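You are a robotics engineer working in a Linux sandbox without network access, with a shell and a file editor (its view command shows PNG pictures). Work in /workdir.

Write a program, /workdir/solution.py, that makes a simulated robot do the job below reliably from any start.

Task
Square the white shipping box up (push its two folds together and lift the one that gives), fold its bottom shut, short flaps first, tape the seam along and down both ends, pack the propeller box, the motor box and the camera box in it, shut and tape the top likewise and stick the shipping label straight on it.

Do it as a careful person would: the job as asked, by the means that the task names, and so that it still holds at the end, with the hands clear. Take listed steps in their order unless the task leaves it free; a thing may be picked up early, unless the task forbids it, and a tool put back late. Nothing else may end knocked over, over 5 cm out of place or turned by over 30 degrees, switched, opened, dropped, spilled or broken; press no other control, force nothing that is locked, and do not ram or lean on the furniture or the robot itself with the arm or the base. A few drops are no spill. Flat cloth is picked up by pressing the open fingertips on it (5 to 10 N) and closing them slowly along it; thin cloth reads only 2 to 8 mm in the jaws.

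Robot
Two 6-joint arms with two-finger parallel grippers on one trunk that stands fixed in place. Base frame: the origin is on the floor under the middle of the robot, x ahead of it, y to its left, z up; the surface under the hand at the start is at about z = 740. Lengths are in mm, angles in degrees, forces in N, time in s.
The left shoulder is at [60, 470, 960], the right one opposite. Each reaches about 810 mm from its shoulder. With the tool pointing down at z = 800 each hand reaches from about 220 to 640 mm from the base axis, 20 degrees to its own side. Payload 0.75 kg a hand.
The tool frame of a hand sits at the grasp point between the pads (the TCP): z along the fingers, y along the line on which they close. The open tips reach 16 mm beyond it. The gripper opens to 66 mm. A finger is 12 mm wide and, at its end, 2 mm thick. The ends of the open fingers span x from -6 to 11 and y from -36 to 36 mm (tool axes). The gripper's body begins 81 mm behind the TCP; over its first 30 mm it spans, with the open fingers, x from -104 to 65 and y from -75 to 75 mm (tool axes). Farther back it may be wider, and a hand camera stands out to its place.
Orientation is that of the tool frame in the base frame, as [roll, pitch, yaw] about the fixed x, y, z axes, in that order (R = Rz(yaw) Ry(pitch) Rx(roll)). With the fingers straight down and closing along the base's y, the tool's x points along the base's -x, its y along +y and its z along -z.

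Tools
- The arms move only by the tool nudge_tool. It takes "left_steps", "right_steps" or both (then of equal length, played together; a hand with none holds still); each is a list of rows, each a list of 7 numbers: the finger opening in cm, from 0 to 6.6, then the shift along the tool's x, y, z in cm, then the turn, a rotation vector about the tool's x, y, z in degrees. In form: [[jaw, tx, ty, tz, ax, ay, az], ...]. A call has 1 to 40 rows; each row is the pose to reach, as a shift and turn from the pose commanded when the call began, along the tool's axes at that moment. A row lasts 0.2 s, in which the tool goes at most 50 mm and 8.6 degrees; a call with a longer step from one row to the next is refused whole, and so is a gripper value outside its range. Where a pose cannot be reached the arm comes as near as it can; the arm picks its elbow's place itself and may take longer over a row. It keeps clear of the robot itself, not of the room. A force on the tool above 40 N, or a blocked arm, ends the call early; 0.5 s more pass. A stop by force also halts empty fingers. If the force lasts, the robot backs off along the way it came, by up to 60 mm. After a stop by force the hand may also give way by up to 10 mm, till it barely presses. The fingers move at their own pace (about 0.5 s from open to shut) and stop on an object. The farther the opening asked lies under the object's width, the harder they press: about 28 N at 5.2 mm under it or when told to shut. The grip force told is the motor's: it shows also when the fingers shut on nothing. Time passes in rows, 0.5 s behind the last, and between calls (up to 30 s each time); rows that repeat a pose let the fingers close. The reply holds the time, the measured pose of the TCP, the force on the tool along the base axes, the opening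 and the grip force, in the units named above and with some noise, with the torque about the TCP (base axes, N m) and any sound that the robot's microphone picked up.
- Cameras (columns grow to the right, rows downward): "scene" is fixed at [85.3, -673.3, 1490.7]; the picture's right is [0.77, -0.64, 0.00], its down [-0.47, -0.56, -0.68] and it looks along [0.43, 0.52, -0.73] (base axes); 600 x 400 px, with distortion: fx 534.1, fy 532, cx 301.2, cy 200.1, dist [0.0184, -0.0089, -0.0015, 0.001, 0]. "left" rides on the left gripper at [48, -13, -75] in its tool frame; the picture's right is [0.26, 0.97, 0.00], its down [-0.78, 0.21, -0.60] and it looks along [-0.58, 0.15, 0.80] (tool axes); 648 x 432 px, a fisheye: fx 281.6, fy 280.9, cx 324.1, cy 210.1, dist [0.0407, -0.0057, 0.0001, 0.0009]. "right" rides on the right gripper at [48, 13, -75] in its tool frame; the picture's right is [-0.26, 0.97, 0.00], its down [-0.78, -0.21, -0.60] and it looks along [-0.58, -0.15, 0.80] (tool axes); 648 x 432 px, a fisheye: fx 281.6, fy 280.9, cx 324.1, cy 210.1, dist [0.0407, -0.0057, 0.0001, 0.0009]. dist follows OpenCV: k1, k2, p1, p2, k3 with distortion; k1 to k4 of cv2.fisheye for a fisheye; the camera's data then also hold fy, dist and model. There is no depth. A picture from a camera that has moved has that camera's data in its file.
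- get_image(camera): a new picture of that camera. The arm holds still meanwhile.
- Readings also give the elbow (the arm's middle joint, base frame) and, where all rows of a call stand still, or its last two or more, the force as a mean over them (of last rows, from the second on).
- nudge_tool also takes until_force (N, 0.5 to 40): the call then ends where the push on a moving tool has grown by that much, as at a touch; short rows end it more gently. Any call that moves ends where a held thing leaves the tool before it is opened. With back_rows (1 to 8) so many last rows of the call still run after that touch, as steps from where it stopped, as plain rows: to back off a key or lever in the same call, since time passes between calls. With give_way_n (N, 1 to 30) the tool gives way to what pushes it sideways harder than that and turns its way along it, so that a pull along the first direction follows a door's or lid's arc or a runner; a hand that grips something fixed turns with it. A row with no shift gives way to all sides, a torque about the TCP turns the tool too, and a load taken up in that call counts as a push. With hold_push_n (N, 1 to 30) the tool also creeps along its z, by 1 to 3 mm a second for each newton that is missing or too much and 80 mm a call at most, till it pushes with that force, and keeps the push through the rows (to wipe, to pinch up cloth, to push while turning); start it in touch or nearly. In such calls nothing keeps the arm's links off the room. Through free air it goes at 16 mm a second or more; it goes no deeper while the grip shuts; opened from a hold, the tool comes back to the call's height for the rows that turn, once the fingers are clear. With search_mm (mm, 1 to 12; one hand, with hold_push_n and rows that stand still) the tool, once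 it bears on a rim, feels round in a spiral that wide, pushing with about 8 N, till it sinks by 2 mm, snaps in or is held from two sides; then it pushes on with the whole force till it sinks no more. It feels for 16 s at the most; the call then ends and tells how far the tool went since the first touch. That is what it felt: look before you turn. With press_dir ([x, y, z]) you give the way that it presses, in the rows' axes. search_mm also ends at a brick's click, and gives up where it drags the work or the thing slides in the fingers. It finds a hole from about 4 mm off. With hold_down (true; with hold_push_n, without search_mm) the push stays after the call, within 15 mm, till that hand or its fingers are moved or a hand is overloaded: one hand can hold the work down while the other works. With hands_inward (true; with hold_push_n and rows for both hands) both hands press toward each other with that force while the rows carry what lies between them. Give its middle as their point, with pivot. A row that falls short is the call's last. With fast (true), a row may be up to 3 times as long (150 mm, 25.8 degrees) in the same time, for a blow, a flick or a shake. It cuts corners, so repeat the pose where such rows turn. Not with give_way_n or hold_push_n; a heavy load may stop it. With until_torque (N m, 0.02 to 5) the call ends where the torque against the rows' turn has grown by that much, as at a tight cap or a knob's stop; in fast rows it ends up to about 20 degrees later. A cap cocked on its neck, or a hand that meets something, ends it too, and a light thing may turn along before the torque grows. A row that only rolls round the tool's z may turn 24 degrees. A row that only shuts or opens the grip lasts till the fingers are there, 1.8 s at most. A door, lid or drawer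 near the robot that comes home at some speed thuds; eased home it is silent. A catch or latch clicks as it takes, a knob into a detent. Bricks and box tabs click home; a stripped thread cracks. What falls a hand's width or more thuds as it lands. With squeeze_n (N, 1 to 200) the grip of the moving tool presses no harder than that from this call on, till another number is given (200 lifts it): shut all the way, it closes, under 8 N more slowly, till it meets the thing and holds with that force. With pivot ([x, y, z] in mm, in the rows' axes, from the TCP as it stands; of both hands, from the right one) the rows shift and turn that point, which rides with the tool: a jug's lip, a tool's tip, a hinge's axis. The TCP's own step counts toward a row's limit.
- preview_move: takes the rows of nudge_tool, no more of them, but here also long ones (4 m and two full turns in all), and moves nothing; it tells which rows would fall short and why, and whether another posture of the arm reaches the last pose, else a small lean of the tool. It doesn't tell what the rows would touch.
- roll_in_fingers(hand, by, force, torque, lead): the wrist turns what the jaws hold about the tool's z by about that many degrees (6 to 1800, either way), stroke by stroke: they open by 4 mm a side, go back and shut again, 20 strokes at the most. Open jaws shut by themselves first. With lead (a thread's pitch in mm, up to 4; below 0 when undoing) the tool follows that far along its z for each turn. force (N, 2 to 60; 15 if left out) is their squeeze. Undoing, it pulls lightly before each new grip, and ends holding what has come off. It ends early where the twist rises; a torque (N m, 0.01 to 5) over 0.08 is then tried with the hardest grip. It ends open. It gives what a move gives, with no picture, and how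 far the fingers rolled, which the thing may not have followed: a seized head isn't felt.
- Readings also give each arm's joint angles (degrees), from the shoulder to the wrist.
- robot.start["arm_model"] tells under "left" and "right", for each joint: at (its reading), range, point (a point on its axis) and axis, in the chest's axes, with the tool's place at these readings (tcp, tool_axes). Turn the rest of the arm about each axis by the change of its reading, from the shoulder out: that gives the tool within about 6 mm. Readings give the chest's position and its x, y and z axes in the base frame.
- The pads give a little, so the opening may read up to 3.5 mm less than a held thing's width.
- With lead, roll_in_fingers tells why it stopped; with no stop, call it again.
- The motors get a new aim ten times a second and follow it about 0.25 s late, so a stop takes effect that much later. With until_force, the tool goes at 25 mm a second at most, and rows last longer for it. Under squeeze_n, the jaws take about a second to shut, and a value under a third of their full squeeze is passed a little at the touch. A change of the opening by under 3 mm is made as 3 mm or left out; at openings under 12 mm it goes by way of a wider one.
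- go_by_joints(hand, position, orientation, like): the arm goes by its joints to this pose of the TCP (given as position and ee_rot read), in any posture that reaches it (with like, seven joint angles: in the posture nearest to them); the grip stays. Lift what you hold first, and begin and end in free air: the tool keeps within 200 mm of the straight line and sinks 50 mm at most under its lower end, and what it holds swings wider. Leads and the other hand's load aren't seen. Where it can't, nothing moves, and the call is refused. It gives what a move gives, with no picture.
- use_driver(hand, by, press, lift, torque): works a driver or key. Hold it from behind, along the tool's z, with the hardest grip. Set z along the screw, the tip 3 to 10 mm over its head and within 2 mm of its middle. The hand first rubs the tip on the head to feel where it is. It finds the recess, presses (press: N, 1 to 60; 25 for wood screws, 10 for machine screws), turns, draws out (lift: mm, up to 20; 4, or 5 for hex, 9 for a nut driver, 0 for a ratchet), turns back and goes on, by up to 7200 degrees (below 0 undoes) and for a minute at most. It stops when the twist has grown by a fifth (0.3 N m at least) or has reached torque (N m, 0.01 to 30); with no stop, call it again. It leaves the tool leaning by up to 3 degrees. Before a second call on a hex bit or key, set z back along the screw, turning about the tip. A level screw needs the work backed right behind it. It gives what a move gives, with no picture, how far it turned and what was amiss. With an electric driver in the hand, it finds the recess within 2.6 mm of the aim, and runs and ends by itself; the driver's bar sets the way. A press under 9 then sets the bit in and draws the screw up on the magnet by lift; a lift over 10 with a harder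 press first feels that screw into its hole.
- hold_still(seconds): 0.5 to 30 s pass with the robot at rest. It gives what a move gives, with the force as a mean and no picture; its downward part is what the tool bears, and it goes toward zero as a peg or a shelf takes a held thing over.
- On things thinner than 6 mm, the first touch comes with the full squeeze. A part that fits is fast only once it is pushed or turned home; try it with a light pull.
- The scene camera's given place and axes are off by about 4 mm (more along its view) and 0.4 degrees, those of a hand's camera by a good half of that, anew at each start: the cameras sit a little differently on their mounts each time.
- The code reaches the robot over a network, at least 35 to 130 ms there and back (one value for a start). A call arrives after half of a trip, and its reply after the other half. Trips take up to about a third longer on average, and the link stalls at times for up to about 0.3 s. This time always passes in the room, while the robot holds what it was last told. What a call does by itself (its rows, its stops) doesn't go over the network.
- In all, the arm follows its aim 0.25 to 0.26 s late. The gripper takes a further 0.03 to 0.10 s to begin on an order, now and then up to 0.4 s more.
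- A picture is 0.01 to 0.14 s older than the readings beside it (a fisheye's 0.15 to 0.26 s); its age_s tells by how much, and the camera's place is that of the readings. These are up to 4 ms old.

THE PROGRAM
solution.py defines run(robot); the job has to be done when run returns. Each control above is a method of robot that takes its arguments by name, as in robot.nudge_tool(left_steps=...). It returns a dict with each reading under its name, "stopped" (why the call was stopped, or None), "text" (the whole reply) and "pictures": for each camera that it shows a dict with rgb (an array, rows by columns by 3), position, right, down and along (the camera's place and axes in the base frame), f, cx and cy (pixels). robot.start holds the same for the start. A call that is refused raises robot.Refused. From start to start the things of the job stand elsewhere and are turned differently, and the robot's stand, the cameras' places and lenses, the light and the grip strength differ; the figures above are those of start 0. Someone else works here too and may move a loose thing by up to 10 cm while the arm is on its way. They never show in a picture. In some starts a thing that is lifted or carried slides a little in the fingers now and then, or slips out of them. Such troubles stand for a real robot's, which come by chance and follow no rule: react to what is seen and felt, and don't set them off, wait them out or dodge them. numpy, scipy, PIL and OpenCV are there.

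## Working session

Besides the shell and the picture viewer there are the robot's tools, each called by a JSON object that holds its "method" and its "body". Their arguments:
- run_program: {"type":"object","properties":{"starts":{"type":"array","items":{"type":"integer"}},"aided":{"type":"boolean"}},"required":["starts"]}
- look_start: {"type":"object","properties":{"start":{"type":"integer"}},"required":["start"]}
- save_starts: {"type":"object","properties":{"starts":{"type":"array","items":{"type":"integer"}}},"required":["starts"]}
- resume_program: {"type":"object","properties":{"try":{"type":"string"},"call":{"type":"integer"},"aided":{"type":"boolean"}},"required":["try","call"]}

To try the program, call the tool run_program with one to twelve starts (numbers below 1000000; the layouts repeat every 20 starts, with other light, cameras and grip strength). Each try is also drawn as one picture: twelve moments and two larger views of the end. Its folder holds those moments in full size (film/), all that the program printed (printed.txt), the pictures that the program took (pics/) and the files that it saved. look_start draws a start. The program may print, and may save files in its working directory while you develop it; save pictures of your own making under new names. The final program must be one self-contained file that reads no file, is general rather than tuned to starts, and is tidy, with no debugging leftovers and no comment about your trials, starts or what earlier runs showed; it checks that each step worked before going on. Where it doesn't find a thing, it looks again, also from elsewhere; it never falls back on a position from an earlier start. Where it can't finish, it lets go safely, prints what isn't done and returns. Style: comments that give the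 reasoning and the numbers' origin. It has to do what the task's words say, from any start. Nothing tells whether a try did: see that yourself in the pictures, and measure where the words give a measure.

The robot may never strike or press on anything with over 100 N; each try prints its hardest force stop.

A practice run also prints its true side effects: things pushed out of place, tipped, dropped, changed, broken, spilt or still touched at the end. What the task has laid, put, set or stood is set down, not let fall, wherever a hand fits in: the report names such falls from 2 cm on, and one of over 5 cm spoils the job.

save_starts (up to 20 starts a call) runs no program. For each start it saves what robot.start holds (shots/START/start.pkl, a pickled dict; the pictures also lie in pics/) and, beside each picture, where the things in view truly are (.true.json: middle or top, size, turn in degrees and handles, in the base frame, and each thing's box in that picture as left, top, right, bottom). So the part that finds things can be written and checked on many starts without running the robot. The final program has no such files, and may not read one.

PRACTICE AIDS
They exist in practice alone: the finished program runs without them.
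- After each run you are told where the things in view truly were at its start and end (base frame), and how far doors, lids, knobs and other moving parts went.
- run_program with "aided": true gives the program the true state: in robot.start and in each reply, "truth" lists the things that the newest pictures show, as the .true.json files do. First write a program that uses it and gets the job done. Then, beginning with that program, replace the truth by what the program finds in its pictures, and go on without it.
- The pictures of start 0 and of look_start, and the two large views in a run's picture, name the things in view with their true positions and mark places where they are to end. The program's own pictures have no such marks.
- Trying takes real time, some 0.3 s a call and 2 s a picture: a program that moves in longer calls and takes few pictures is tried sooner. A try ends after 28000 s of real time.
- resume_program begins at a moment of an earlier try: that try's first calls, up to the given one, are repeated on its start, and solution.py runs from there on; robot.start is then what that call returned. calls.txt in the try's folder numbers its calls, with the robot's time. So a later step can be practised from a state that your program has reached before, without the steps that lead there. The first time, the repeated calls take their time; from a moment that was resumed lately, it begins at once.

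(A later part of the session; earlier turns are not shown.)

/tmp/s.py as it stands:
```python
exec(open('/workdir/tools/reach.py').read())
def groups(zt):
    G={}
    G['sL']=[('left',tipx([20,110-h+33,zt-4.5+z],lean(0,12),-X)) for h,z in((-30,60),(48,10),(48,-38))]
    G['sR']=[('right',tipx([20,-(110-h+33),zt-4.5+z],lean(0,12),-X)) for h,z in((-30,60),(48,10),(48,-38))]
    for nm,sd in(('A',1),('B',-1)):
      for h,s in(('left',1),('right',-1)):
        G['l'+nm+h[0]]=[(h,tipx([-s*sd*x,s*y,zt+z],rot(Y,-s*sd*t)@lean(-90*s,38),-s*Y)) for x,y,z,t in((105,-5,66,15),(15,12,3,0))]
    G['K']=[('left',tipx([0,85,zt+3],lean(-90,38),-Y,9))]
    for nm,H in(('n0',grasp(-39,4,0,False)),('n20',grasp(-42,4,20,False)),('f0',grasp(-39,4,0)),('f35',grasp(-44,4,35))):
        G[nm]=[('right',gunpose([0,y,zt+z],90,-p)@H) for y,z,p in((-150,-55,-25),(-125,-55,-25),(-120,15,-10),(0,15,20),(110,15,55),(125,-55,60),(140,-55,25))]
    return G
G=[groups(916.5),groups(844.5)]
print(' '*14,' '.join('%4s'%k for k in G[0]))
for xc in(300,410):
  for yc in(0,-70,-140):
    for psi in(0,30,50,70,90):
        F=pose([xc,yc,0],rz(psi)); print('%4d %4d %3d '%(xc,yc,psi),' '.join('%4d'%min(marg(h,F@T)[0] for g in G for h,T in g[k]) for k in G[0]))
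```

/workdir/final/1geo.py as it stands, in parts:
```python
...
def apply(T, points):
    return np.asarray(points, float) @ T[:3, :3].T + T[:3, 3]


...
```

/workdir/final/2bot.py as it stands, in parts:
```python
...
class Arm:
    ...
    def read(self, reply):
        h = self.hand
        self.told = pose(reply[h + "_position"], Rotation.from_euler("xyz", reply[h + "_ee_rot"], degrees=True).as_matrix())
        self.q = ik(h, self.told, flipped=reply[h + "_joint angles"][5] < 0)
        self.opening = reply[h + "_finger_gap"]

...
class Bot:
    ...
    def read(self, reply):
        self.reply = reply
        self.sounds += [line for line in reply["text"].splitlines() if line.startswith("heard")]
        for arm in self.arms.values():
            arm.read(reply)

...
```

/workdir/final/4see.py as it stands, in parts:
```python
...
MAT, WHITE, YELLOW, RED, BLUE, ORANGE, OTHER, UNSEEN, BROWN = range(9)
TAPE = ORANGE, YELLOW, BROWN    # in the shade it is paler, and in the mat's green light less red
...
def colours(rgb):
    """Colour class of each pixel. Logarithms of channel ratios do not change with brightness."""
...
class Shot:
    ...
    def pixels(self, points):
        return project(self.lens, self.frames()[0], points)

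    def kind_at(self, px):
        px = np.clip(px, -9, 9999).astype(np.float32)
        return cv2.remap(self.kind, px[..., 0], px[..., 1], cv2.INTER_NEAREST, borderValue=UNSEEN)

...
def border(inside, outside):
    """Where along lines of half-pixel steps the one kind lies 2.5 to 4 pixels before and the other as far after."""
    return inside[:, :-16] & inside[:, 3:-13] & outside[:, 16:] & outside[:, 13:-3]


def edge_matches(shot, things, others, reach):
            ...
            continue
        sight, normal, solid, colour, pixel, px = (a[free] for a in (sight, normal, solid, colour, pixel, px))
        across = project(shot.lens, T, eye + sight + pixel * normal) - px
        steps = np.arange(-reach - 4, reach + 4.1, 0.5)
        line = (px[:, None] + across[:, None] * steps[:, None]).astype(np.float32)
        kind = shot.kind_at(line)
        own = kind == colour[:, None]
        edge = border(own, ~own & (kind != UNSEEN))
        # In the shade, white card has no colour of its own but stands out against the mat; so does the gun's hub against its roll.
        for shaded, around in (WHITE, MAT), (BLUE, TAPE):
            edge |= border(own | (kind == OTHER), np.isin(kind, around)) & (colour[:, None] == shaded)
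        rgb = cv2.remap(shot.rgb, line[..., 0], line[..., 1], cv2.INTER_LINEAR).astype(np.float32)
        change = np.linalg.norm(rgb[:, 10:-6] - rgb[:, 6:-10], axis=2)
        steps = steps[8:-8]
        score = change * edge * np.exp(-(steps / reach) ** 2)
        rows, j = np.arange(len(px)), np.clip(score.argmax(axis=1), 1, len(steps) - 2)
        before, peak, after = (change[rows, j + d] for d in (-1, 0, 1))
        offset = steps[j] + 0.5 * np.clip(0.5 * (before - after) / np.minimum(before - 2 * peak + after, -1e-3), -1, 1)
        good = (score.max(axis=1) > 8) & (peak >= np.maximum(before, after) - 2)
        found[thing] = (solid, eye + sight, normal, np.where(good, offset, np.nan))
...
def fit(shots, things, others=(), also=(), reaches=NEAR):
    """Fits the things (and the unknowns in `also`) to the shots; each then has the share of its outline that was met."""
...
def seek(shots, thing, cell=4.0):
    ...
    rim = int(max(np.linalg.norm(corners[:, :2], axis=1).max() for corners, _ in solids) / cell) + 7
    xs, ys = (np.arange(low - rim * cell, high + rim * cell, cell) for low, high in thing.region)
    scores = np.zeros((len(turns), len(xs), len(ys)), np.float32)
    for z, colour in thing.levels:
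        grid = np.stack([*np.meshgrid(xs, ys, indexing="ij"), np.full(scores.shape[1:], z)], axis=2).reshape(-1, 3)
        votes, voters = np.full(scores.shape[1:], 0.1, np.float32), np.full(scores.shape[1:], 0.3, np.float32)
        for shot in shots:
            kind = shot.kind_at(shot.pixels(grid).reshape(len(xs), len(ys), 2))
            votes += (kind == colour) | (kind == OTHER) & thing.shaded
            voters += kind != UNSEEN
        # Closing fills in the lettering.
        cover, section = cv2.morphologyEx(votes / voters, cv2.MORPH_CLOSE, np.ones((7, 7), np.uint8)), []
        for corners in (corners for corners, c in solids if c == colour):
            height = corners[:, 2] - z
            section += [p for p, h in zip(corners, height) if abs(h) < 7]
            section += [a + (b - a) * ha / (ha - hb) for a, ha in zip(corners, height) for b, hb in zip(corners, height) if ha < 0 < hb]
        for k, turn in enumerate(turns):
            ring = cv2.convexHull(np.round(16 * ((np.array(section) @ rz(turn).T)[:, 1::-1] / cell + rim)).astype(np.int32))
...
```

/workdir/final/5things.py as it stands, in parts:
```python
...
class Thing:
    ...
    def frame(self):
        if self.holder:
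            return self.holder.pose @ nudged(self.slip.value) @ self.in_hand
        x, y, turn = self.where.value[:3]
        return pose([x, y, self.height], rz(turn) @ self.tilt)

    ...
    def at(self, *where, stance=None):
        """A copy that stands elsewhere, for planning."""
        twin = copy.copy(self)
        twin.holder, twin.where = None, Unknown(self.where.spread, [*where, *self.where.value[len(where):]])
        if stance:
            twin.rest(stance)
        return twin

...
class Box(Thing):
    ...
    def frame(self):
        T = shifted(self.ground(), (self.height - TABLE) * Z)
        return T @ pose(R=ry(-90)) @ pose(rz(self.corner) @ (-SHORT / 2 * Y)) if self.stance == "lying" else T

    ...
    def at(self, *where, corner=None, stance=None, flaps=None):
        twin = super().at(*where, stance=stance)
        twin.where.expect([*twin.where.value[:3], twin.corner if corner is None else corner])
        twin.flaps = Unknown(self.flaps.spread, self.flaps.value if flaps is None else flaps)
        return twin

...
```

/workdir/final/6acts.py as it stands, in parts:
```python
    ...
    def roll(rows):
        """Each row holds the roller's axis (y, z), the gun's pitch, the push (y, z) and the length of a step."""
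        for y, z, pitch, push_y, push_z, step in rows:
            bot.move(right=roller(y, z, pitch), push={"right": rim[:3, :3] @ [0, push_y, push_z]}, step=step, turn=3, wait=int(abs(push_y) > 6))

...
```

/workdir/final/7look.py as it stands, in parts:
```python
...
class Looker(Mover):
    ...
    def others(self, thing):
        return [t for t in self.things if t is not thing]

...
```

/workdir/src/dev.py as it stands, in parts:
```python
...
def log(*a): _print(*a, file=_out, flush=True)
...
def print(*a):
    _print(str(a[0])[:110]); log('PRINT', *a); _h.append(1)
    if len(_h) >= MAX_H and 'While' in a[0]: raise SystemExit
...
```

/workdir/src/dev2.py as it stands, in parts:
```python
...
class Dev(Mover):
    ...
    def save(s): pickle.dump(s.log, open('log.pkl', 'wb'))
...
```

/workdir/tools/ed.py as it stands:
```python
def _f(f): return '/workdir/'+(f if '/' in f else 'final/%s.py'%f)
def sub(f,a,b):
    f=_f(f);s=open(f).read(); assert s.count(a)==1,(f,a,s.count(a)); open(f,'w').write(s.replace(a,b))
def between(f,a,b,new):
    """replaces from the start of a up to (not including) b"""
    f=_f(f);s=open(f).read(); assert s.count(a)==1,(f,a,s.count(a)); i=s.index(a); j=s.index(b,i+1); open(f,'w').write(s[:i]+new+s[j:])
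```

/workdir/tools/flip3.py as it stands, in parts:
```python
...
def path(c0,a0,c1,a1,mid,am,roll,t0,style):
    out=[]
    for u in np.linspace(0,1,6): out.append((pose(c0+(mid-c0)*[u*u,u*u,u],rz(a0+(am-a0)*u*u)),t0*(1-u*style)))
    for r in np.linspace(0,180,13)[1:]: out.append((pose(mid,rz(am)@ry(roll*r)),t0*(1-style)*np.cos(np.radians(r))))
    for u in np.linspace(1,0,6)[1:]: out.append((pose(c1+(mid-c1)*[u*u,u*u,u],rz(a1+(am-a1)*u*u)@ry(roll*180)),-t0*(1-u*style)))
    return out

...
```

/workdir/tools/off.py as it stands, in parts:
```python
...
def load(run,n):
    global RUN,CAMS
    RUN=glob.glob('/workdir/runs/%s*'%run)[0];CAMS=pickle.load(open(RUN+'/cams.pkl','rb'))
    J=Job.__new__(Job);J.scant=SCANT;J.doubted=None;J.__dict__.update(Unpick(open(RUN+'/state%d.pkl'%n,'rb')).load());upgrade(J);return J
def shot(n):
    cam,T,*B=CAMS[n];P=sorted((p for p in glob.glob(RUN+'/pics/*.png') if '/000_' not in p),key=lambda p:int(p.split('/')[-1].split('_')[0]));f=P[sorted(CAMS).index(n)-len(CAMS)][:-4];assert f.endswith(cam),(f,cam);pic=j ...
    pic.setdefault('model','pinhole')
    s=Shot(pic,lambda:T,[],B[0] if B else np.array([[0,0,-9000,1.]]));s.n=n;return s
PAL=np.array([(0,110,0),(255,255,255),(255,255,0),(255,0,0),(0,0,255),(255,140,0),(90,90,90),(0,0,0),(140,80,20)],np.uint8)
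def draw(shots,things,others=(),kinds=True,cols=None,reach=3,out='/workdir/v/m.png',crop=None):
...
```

```bash
cd /workdir; sed -n 1,175p final/5things.py; cat > /tmp/t3.py <<'E'
exec(open('/workdir/tools/off.py').read())
J=load('129_start43',883)
ns=[n for n in sorted(CAMS) if 883<n<900]; print([(n,CAMS[n][0]) for n in ns])
S=[shot(n) for n in ns[:2]]; G=[]
for s in S:
    g=J.gun.at(); fit([s],[g],J.others(J.gun)); print(s.n,g.where.value,g.met); G.append(g)
S=[S[0]]+[shot(n) for n in sorted(CAMS) if 830<n<850 and CAMS[n][0]=='right'][-1:]
draw(S,[J.gun],J.others(J.gun))
E
rm -f v/m.png; python3 /tmp/t3.py
```

```text
# ---------------------------------------------------------------------------------------------------------------
# The things of the job. Their sizes were measured in the pictures.


def cuboid(size, centre=(0, 0, 0)):
    return np.array(list(itertools.product((-0.5, 0.5), repeat=3))) * size + centre


class Thing:
    """A rigid thing, on the table (`where` holds x, y and its turn) or in a hand (`slip` is how it has slid there).

    `shapes` are its coloured solids, `own_blocks` the room that it takes, `levels` the heights and colours by which it is
    sought, within `region` and `turns`. After a fall it may rest in any of its `stances`.
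    """

    mass, middle, tip, width, shaded, sunk = 0.05, np.zeros(3), np.zeros(3), 0.0, False, 0.0
    stance, stances, tilt = None, [], np.eye(3)

    def __init__(self, name):
        self.name, self.holder, self.in_hand, self.met, self.packed = name, None, None, 0.0, False
        # Jaws fix a thing along their own y; it slides across that and turns about it.
        self.where, self.slip = Unknown([60, 60, 30]), Unknown([6, 1.5, 6, 2, 8, 2])

    @property
    def unknowns(self):
        return [self.slip if self.holder else self.where]

    def frame(self):
        if self.holder:
            return self.holder.pose @ nudged(self.slip.value) @ self.in_hand
        x, y, turn = self.where.value[:3]
        return pose([x, y, self.height], rz(turn) @ self.tilt)

    def frames(self):
        return [self.frame()] * len(self.shapes)

    def solids(self):
        return [(apply(T, corners), colour) for T, (corners, colour) in zip(self.frames(), self.shapes)]

    def blocks(self):
        return [(self.frame() @ T, half) for T, half in self.own_blocks]

    def own_balls(self):
        return fill(self.own_blocks)

    def ascent(self, grasp):
        """The poses through which it is lifted, relative to where it lies."""
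        return [pose(height * Z) for height in (8, 40, 75)]

    def rest(self, stance):
        self.stance = stance

    def at(self, *where, stance=None):
        """A copy that stands elsewhere, for planning."""
        twin = copy.copy(self)
        twin.holder, twin.where = None, Unknown(self.where.spread, [*where, *self.where.value[len(where):]])
        if stance:
            twin.rest(stance)
        return twin

    def guesses(self):
        return [self.at()] + [self.at(stance=stance) for stance in self.stances if stance != self.stance]

    def become(self, twin):
        self.where.expect(twin.where.value)
        self.rest(twin.stance)
        self.met = twin.met

    def taken_by(self, arm, in_hand):
        self.holder, self.in_hand, arm.held = arm, in_hand, self
        self.slip.expect(0)

    def set_free(self):
        T = self.frame()
        self.where.expect([*T[:2, 3], heading(T[:, 0])])
        self.holder.held = self.holder = None


class Ware(Thing):
    """One of the three small boxes.

    Its slot: x, y and turn in the shipping box, the roll that keeps the hand off the near flap, and how far from its
    middle it is held. The hand fits in only with its rail along the box, so the wares lie crosswise; and they keep to
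    the middle, where the short flaps do not reach when they are creased.
    """

    region, turns = ((160, 700), (-250, 450)), np.arange(-90, 90, 5)

    def __init__(self, name, size, colour, slot):
        super().__init__(name)
        self.colour, self.slot = colour, slot
        a, b, c = size
        self.stances = [sides for sides in dict.fromkeys([size, (a, c, b), (b, c, a)]) if sides[2] < 2 * sides[0]]
        self.rest(size)

    def rest(self, stance):
        """A stance is the length, width and height that it then has."""
        self.stance, self.size, self.width, self.height = stance, vec(*stance), stance[1], TABLE + stance[2] / 2
        self.shapes, self.own_blocks = [(cuboid(stance), self.colour)], [block([0, 0, 0], stance)]
        self.levels, self.own_balls = [(TABLE + stance[2] - 8, self.colour)], fill(self.own_blocks)


class Gun(Thing):
    """The tape gun: x from the handle to the head, z across the roll, away from the plate. Its tip is the roller's axis."""

    mass, middle, tip, width = 0.45, vec(22, -3, 0), vec(137.5, -52, 0), 21.0
    region, turns = ((160, 720), (-780, 200)), np.arange(0, 360, 4)
    roll, hub = (np.array([rz(a) @ [r, 0, z] for a in range(0, 360, 10) for z in zs]) + [35, 7, 0] for r, zs in ((54, (-24, 24)), (38, (24, 24.1))))
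    handle = np.vstack([cuboid(size, [-89, -17, 0]) for size in ([127, 21, 26], [123, 11, 36])])
    plate = np.array([(x, y, z) for x, y in ((-42, -32), (-42, 24), (64, 25), (145, -46), (132, -55)) for z in (-29, -27)])
    own_blocks = [block([35, 7, 0], [108, 56, 56], rz(a)) for a in (0, 60, 120)] + [
        block([-89, -17, 0], [127, 22, 36]), block([113, -35, 0], [85, 28, 56], rz(-35)), block([-25, 0, -26], [50, 50, 6])]
    # For each side that it can rest on: its tilt, the height of its frame, and the levels.
    stances = {"plate": (np.eye(3), 29, [(50, ORANGE), (40, BLUE)]), "hub": (ry(-3.5) @ rx(180), 27, [(25, ORANGE), (30, BLUE)]),
               "roller": (rx(90) @ rz(8), 48, [(70, ORANGE), (20, BLUE)]), "roll": (rx(-90) @ rz(-21), 48, [(65, ORANGE), (30, BLUE)])}

    def __init__(self):
        super().__init__("tape gun")
        self.rest("plate")

    def rest(self, stance):
        self.stance, (self.tilt, height, levels) = stance, self.stances[stance]
        self.height, self.levels = TABLE + height, [(TABLE + z, colour) for z, colour in levels]

    @property
    def shapes(self):
        """A hand that has its camera on the side of the head sees the hub, whose dark rim is the clearest outline."""
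        if self.holder and self.in_hand[0, 0] > 0:
            return [(self.hub, BLUE)]
        return [(self.roll, ORANGE), (self.handle, BLUE)] + [(self.plate, WHITE)] * (self.stance == "hub")

    def raised(self, angle, back=0, up=0):
        """Its pose relative to where it lies, when it is raised by the handle while the head stays on the table."""
        side = -1 if self.stance == "hub" else 1
        head = vec(149, 0, -28 * side)
        return pose(head + [-back, 0, up * side], ry(angle * side)) @ pose(-head)

    def ascent(self, grasp):
        """A weak grip lets the head sag unless it hangs by 40 degrees or more. That is harmless in the plain grasp."""
        if grasp[0, 0] < 0:
            return super().ascent(grasp)
        return [self.raised(*stage) for stage in ((3,), (16,), (29,), (42, 0, 1), (52, 35, 15), (62, 105, 40))]


class Label(Thing):
    """The label on its feeder: x points from its free end, which overhangs by 24 mm, to the end that sticks."""

    mass, height, levels = 0.0, TABLE + 75, [(TABLE + 75, WHITE)]
    region, turns = ((330, 750), (-80, 360)), np.arange(-60, 61, 4)
    shapes, own_blocks = [(cuboid([114, 76, 0.2]), WHITE)], [block([0, 0, 0], [114, 76, 4])]


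class Feeder(Thing):
    """It is placed by the label on it."""

    height, shapes, own_blocks = TABLE + 37.5, [], [block([26, 0, 0], [118, 120, 75])]


class Leaflet(Thing):
    """It stands like a roof, with the ridge along y."""

    height, levels = TABLE, [(TABLE + 5, WHITE), (TABLE + 60, WHITE)]
    region, turns = ((560, 920), (-420, 60)), np.arange(-30, 31, 3)
    shapes = [(np.array([[x, y, z] for y in (-210, 210) for x, z in ((-96.5, 0), (96.5, 0), (0, 265))]), WHITE)]
    own_blocks = [block([side * 43.5, 0, 131], [10, 420, 282], ry(-side * 20)) for side in (1, -1)]


LONG, SHORT, CARD, FLAP = 220.0, 150.0, 3.5, 75.0    # inside
LONG_HINGE, SHORT_HINGE = 50.5, 46.5                 # from the walls' middle: the short flaps fold under the long ones
HINGES = (SHORT_HINGE, SHORT_HINGE, LONG_HINGE, LONG_HINGE)


[(887, 'right'), (889, 'right'), (894, 'scene'), (895, 'left'), (896, 'right'), (899, 'scene')]
887 [ 426.7 -653.1   13.3] 0.4142857142857143
889 [ 429.2 -651.9   13.6] 0.34108527131782945
```

View /workdir/v/m.png

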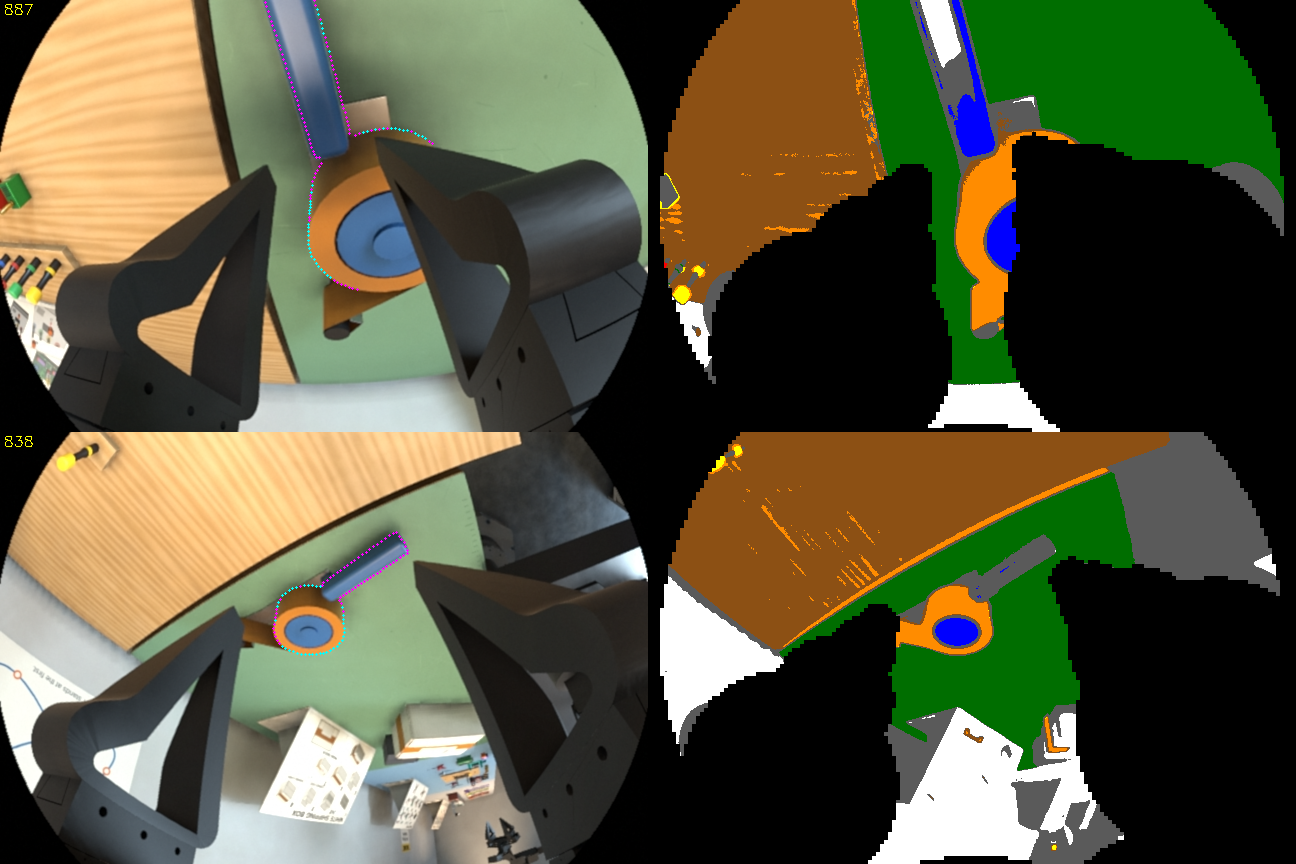

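```bash
cd /workdir; cat tools/sv7.py | head -40; cat > /tmp/t4.py <<'E'
exec(open('/workdir/tools/off.py').read())
np.set_printoptions(precision=2)
for run in sorted(glob.glob('/workdir/runs/1[01]*')+glob.glob('/workdir/runs/129*')+glob.glob('/workdir/runs/088*')):
    st=sorted(int(f.split('state')[-1][:-4]) for f in glob.glob(run+'/state*.pkl'))
    if not st or st[0]>120 or not os.path.exists(run+'/cams.pkl'): continue
    try: J=load(os.path.basename(run),st[0])
    except Exception as e: continue
    out={}
    for n in sorted(CAMS):
        if n>st[0] or CAMS[n][0]=='scene': continue
        try: s=shot(n)
        except Exception: continue
        L=np.log(cv2.GaussianBlur(s.rgb,(0,0),0.8).astype(np.float32)+4); rb=np.dstack([L[...,0]-L[...,1],L[...,2]-L[...,1]])
        m=np.median(rb[s.kind==MAT],axis=0) if (s.kind==MAT).sum()>3000 else None
        if m is None: continue
        for name,pts in (('handle',apply(J.gun.frame(),[(x,y,z) for x in range(-140,-40,5) for y,z in ((-17,16),(-22,14),(-12,14))])),('cam',apply(J.wares[2].frame(),[(x,y,17) for x in range(-30,31,10) for y in (-20,20)]))):
            px=s.pixels(pts); k=s.kind_at(px[None])[0]; ok=(k!=UNSEEN)
            if ok.sum()>10:
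                v=rb[px[ok,1].round().astype(int).clip(0,431),px[ok,0].round().astype(int).clip(0,647)]
                out.setdefault((name,CAMS[n][0]),[]).append(np.column_stack([v,np.tile(m,(len(v),1)),k[ok]==BLUE]))
    line=os.path.basename(run)
    for key in (('handle','right'),('cam','left')):
        if key in out:
            a=np.vstack(out[key]); d=a[:,1]-a[:,0]
            line+=' | %s blue %.2f  b-r %s b %s mat %s'%(key[0],a[:,4].mean(),np.percentile(d,[20,50]),np.percentile(a[:,1],[20,50]),np.median(a[:,2:4],axis=0))
    print(line)
E
python3 /tmp/t4.py 2>&1 | awk '{split($1,a,"_"); if(!s[a[2]]++) print}'
```

```text
# survey of the final code on recorded pictures -> v/layouts.pkl
import sys,pickle,time,glob,os
for f in sorted(glob.glob('/workdir/final/[1-9]*.py')): exec(compile(open(f).read(),f,'exec'))
np.set_printoptions(suppress=True,linewidth=200,precision=1)
old=pickle.load(open('/workdir/v/layouts.pkl','rb'));out={}
for run_ in sorted(glob.glob('/workdir/runs/05[78]_start*')):
    Lg=pickle.load(open(run_+'/log.pkl','rb'));st=pickle.load(open(run_+'/start.pkl','rb'));fs=sorted(glob.glob(run_+'/pics/*.png'))[3:]
    class R:
        start=st
        def get_image(s,camera): return dict(pictures={camera:s.p})
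    class J(Job):
        def tour(s):
            shots=[]
            for e,f in zip(Lg,fs):
                s.robot.p=dict(e['pic'],rgb=cv2.imread(f)[:,:,::-1].copy())
                for h,a in s.arms.items(): a.q,a.opening=e['q'][h],e['opening'][h]
                shots.append(s.shoot(e['cam']))
            return shots
    j=J(R());t=time.time();j.survey();k=int(run_[-2:])
    out[k]={t.name:t.where.value.copy() for t in j.things};out[k]['err']={h:a.errors.value for h,a in j.arms.items()};out[k]['mat']=j.mat
    m=j.mat[:,0];print(k,'%.0fs'%(time.time()-t),np.array([np.abs((out[k][n]-old[k][n]+180)%360-180).max() for n in old[k] if n in out[k] and n not in('err','mat')]),np.array([t.met for t in j.things])*100,m.min(0),m.max(0),[round(j.inside_mat([[300,y]])) for y in (-200,0,150)])
if len(sys.argv)>1: pickle.dump(out,open('/workdir/v/layouts.pkl','wb'))
088_start40 | handle blue 0.84  b-r [0.66 0.8 ] b [0.35 0.41] mat [-0.24 -0.14] | cam blue 0.55  b-r [0.02 0.77] b [-0.18  0.36] mat [-0.22 -0.16]
088_start41 | handle blue 0.26  b-r [0.01 0.06] b [-0.16 -0.12] mat [-0.21 -0.18] | cam blue 0.39  b-r [-0.04  0.36] b [-0.2   0.17] mat [-0.18 -0.2 ]
088_start42 | handle blue 0.28  b-r [0.06 0.08] b [-0.16 -0.14] mat [-0.24 -0.15] | cam blue 0.68  b-r [0.08 0.76] b [-0.13  0.38] mat [-0.25 -0.14]
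088_start44 | handle blue 0.96  b-r [0.79 0.89] b [0.4  0.42] mat [-0.24 -0.13] | cam blue 0.59  b-r [0.31 0.66] b [-0.02  0.31] mat [-0.29 -0.1 ]
103_start45 | handle blue 0.71  b-r [0.54 0.75] b [0.22 0.32] mat [-0.25 -0.2 ] | cam blue 0.34  b-r [-0.01  0.15] b [-0.21  0.06] mat [-0.23 -0.2 ]
103_start46 | handle blue 0.18  b-r [0.15 0.18] b [-0.13 -0.12] mat [-0.29 -0.12] | cam blue 0.41  b-r [0.15 0.46] b [-0.09  0.24] mat [-0.28 -0.09]
115_start47 | handle blue 0.71  b-r [0.56 0.73] b [0.19 0.36] mat [-0.26 -0.11] | cam blue 0.60  b-r [0.32 1.07] b [-0.05  0.49] mat [-0.27 -0.12]
116_start48 | handle blue 0.15  b-r [0.03 0.05] b [-0.18 -0.17] mat [-0.23 -0.18] | cam blue 0.46  b-r [0.1  0.23] b [-0.17 -0.07] mat [-0.26 -0.16]
116_start49 | handle blue 0.11  b-r [0.02 0.04] b [-0.19 -0.16] mat [-0.23 -0.16] | cam blue 0.07  b-r [0.12 0.14] b [-0.13 -0.12] mat [-0.27 -0.14]
116_start50 | handle blue 0.30  b-r [0.06 0.53] b [-0.13  0.23] mat [-0.16 -0.24] | cam blue 0.32  b-r [-0.09  0.18] b [-0.23  0.06] mat [-0.19 -0.2 ]
116_start51 | handle blue 0.53  b-r [0.16 0.63] b [-0.01  0.27] mat [-0.23 -0.17] | cam blue 0.79  b-r [0.58 0.7 ] b [0.3  0.36] mat [-0.2  -0.18]
129_start43 | handle blue 0.17  b-r [-0.13 -0.09] b [-0.26 -0.24] mat [-0.16 -0.27] | cam blue 0.14  b-r [-0.02  0.02] b [-0.19 -0.18] mat [-0.2  -0.18]
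```

```bash
cd /workdir; python3 - <<'E'
s=open('/tmp/t4.py').read()
s=s.replace("    try: J=load(os.path.basename(run),st[0])","    steps=[(int(l.split()[1]),l) for l in open(run+'/out.txt') if l.startswith('STEP')]; a0=[n for n,l in steps if 'open the flat' in l]; a1=[n for n,l in steps if 'tape the bottom' in l]\n    if not a0 or not a1: continue\n    try: J=load(os.path.basename(run),a1[0])")
s=s.replace("if n>st[0] or","if n>a1[0]+14 or n<a0[0]-7 or")
s=s.replace("k[ok]==BLUE]))","k[ok]==BLUE])[k[ok]!=MAT])").replace("for key in (('handle','right'),('cam','left')):","for key in (('handle','right'),):")
open('/tmp/t4.py','w').write(s)
E
python3 /tmp/t4.py 2>&1 | awk '{split($1,a,"_"); if(!s[a[2]]++) print}'
```

```text
088_start40 | handle blue 0.80  b-r [0.62 0.75] b [0.37 0.41] mat [-0.26 -0.13]
088_start41 | handle blue 0.70  b-r [0.49 0.68] b [0.31 0.37] mat [-0.24 -0.16]
088_start42 | handle blue 0.66  b-r [0.52 0.68] b [0.26 0.33] mat [-0.26 -0.14]
088_start44 | handle blue 0.71  b-r [0.56 0.72] b [0.32 0.37] mat [-0.26 -0.12]
103_start45 | handle blue 0.91  b-r [0.67 0.77] b [0.34 0.37] mat [-0.25 -0.2 ]
103_start46 | handle blue 0.69  b-r [0.56 0.71] b [0.26 0.35] mat [-0.3  -0.12]
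116_start48 | handle blue 0.30  b-r [0.4  0.56] b [0.22 0.28] mat [-0.22 -0.18]
116_start49 | handle blue 0.24  b-r [-0.86  0.19] b [-0.5   0.12] mat [-0.25 -0.15]
116_start50 | handle blue 0.18  b-r [0.06 0.27] b [0.07 0.17] mat [-0.15 -0.26]
116_start51 | handle blue 0.00  b-r [0.25 0.34] b [0.15 0.2 ] mat [-0.25 -0.17]
129_start43 | handle blue 0.02  b-r [-0.83  0.17] b [-0.48  0.11] mat [-0.18 -0.26]
```

```bash
cd /workdir; cat > /tmp/t5.py <<'E'
exec(open('/workdir/tools/off.py').read())
rows=[]
for run in ('129_start43','116_start51','088_start44'):
    P=sorted(p for p in glob.glob('/workdir/runs/%s/pics/*.png'%run) if '/000_' not in p)
    ims=[]
    for f in (P[0],P[11]):
        rgb=np.array(Image.open(f).convert('RGB')); L=np.log(cv2.GaussianBlur(rgb,(0,0),0.8).astype(np.float32)+4); r,b=L[...,0]-L[...,1],L[...,2]-L[...,1]
        k=PAL[colours(rgb)].copy(); o=colours(rgb)==OTHER
        k[o&(b-r>0.2)&(b>0.08)]=(200,120,255); k[o&(b-r>0.36)&(b>0.15)]=(0,200,255)
        ims+=[rgb,k]
    rows.append(np.hstack(ims))
Image.fromarray(np.vstack(rows)).resize((1944,972)).save('/workdir/v/m.png')
E
rm v/m.png; python3 /tmp/t5.py
```

```text
(no output)
```

View /workdir/v/m.png

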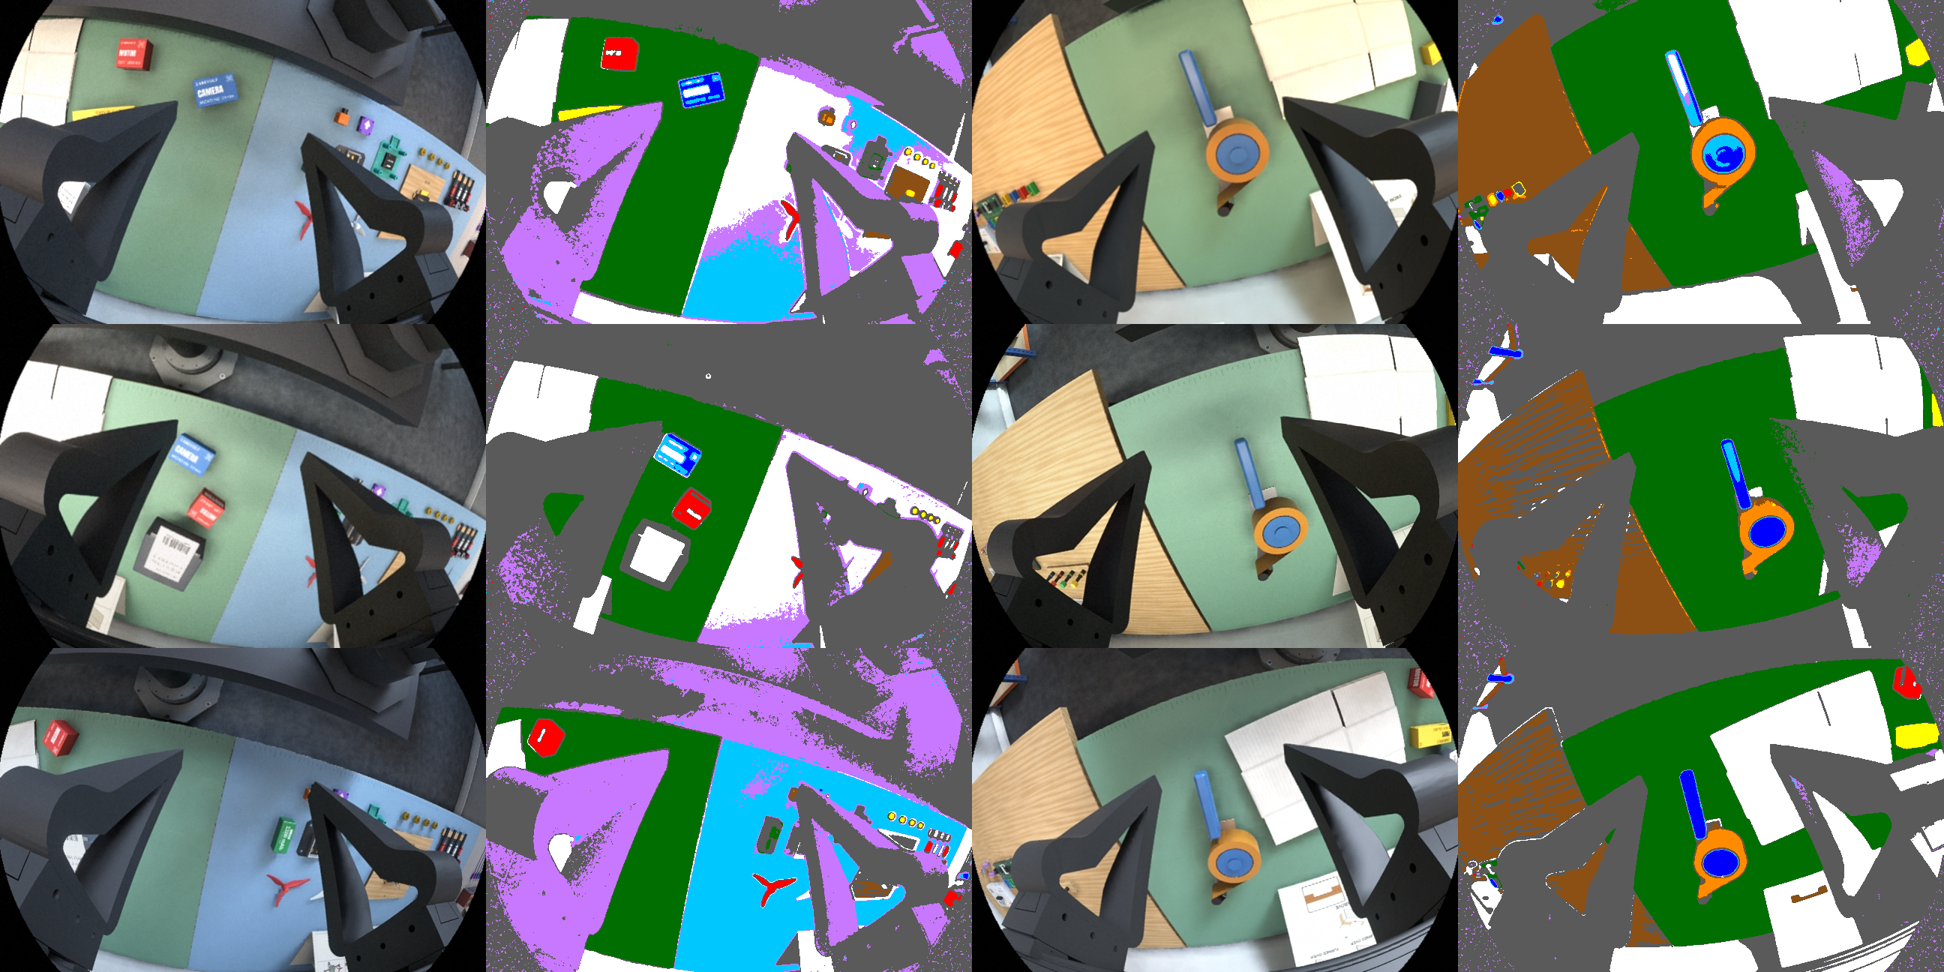

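```bash
cd /workdir; export OMP_NUM_THREADS=1; python3 tools/sv7.py > v/sv_old.txt & sleep 3; cd /workdir; python3 - <<'E'
exec(open('/workdir/tools/ed.py').read())
sub('4see','''        # In the shade, white card has no colour of its own but stands out against the mat; so does the gun's hub against its roll.
        for shaded, around in (WHITE, MAT), (BLUE, TAPE):
            edge |= border(own | (kind == OTHER), np.isin(kind, around)) & (colour[:, None] == shaded)
''','''        # Shade takes the colour from white card and glare from blue things, but they still stand out against the mat or the roll.
        for faded, around in (WHITE, MAT), (BLUE, (MAT, *TAPE)):
            edge |= border(own | (kind == WHITE) | (kind == OTHER), np.isin(kind, around)) & (colour[:, None] == faded)
''')
sub('4see','''            votes += (kind == colour) | (kind == OTHER) & thing.shaded
''','''            votes += (kind == colour) + (kind == OTHER) * max(thing.shaded, 0.6 * (colour == BLUE))
''')
E
python3 tools/sv7.py > v/sv_new.txt; wait; paste <(cut -d']' -f2 v/sv_old.txt) <(cut -d']' -f1,2 v/sv_new.txt); python3 /tmp/t3.py
```

```text
 [89.2 85.5 74.1 81.3 74.  50.6  0.  36.7	20 7s [0.1 0.1 0.1 0.2 0.3 0.1 0.1 0.3] [88.9 85.7 85.4 82.  76.1 51.8  0.  37.9
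 [90.8 83.4 85.2 80.7 68.9 76.6  0.  49.7	21 7s [0.2 0.2 0.2 0.2 0.3 0.2 0.2 0.3] [90.7 82.2 89.3 80.  74.7 76.   0.  49.4
 [85.6 89.  76.7 81.4 60.3 78.1  0.  54.5	22 7s [0.1 0.1 0.1 0.1 0.1 0.1 0.1 0.2] [86.2 88.4 81.4 80.7 65.4 79.4  0.  53.6
 [84.2 80.8 76.5 81.6 69.1 79.2  0.  54.1	23 7s [0.2 0.3 0.2 0.2 0.4 0.2 0.2 0.3] [84.5 80.2 83.3 81.7 71.6 78.7  0.  54.6
 [82.7 83.  63.4 80.2 61.7 77.4  0.  45.3	24 7s [0.2 0.2 0.3 0.1 0.4 0.1 0.1 0.4] [82.  83.3 86.  79.4 74.5 77.8  0.  45.1
 [77.8 76.3 73.  82.4 68.1 78.4  0.  53.2	25 7s [0.2 0.1 0.1 0.2 0.2 0.2 0.2 0.2] [77.8 75.1 80.9 82.4 69.8 75.1  0.  53.7
 [91.2 78.5 72.2 78.5 58.1 77.   0.  50.3	26 7s [0.2 0.4 0.2 0.3 0.5 0.3 0.3 0.6] [91.2 79.  88.7 78.9 68.9 76.4  0.  49.3
 [89.6 89.5 83.1 81.9 73.9 80.3  0.  42.4	27 7s [0.  0.  0.  0.1 0.1 0.  0.  0.1] [89.3 90.2 87.5 82.2 76.  80.5  0.  42. 
 [86.9 87.5 82.7 86.4 72.2 77.2  0.  48.1	28 7s [0.1 0.2 0.1 0.2 0.4 0.1 0.1 0.4] [87.2 88.1 87.6 86.1 74.4 77.2  0.  47.8
 [87.7 83.2 76.6 80.2 65.8 82.1  0.  44.2	29 7s [0.  0.1 0.1 0.1 0.1 0.1 0.1 0.3] [87.6 82.  81.3 79.8 72.6 80.4  0.  44.2
 [86.  78.  71.  81.6 72.6 76.3  0.  41.4	30 7s [0.2 0.3 0.2 0.3 0.6 0.3 0.3 0.3] [85.5 78.3 89.1 81.9 73.9 76.3  0.  41.4
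 [89.8 83.3 76.8 83.3 71.8 81.3  0.  48.1	31 7s [0.1 0.2 0.2 0.1 0.3 0.2 0.2 0.3] [89.8 81.9 83.4 83.9 75.8 80.8  0.  48.1
 [90.5 81.2 86.6 85.  74.3 78.8  0.  48. 	32 7s [0.2 0.2 0.3 0.3 0.6 0.2 0.2 0.4] [90.3 81.5 88.7 84.7 75.2 78.   0.  48.1
 [90.1 84.  82.3 81.6 69.4 80.5  0.  44.1	33 7s [0.1 0.1 0.1 0.2 0.1 0.1 0.1 0.1] [91.  84.2 84.9 81.  72.8 79.   0.  43.9
 [89.7 89.6 67.2 84.8 74.6 79.7  0.  45.3	34 7s [0.1 0.1 0.2 0.2 0.2 0.1 0.1 0.2] [88.5 90.3 78.4 85.1 72.9 80.7  0.  45.9
 [87.2 81.9 73.8 80.3 57.2 81.2  0.  51.4	35 7s [0.1 0.1 0.1 0.1 0.4 0.1 0.1 0.3] [86.8 82.8 84.4 81.2 65.7 81.6  0.  51.5
 [82.2 91.  82.9 66.8 63.6 63.9  0.  49.2	36 7s [0.2 0.2 0.1 0.1 0.5 0.3 0.3 0.3] [83.1 91.4 86.9 66.7 67.4 64.3  0.  48.6
 [87.5 91.6 77.8 83.  69.5 78.7  0.  40.6	37 7s [0.2 0.2 0.3 0.2 0.4 0.2 0.2 0.3] [87.4 92.3 82.  83.4 73.5 78.5  0.  40.9
 [90.7 83.5 81.9 71.9 68.6 74.6  0.  51.7	38 7s [0.9 0.8 0.9 0.9 1.  1.1 1.1 1.4] [91.  83.  86.5 71.4 70.4 73.3  0.  50.8
 [87.  85.7 80.  80.6 69.2 72.3  0.  43.8	39 7s [  0.2   0.1 179.9   0.2   0.4   0.2   0.2   0.2] [87.3 86.  89.5 79.8 68.1 72.3  0.  43.4
[(887, 'right'), (889, 'right'), (894, 'scene'), (895, 'left'), (896, 'right'), (899, 'scene')]
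887 [ 426.7 -653.2   13.3] 0.6142857142857143
889 [ 436.1 -652.    12.2] 0.6692307692307692
```

```bash
cd /workdir; cat > /tmp/t3.py <<'E'
exec(open('/workdir/tools/off.py').read())
J=load('129_start43',883)
S=[shot(n) for n in (887,889)]; G=[]
for s in S:
    g=J.gun.at(); fit([s],[g],J.others(J.gun)); print(s.n,g.where.value,g.met,g.where.doubt); G.append(g)
draw(S[1:],[G[1]],J.others(J.gun))
E
rm -f v/m.png; python3 /tmp/t3.py
```

```text
887 [ 426.7 -653.2   13.3] 0.6142857142857143 [0.8 0.8 0.2]
889 [ 436.1 -652.    12.2] 0.6692307692307692 [1.1 0.8 0.2]
```

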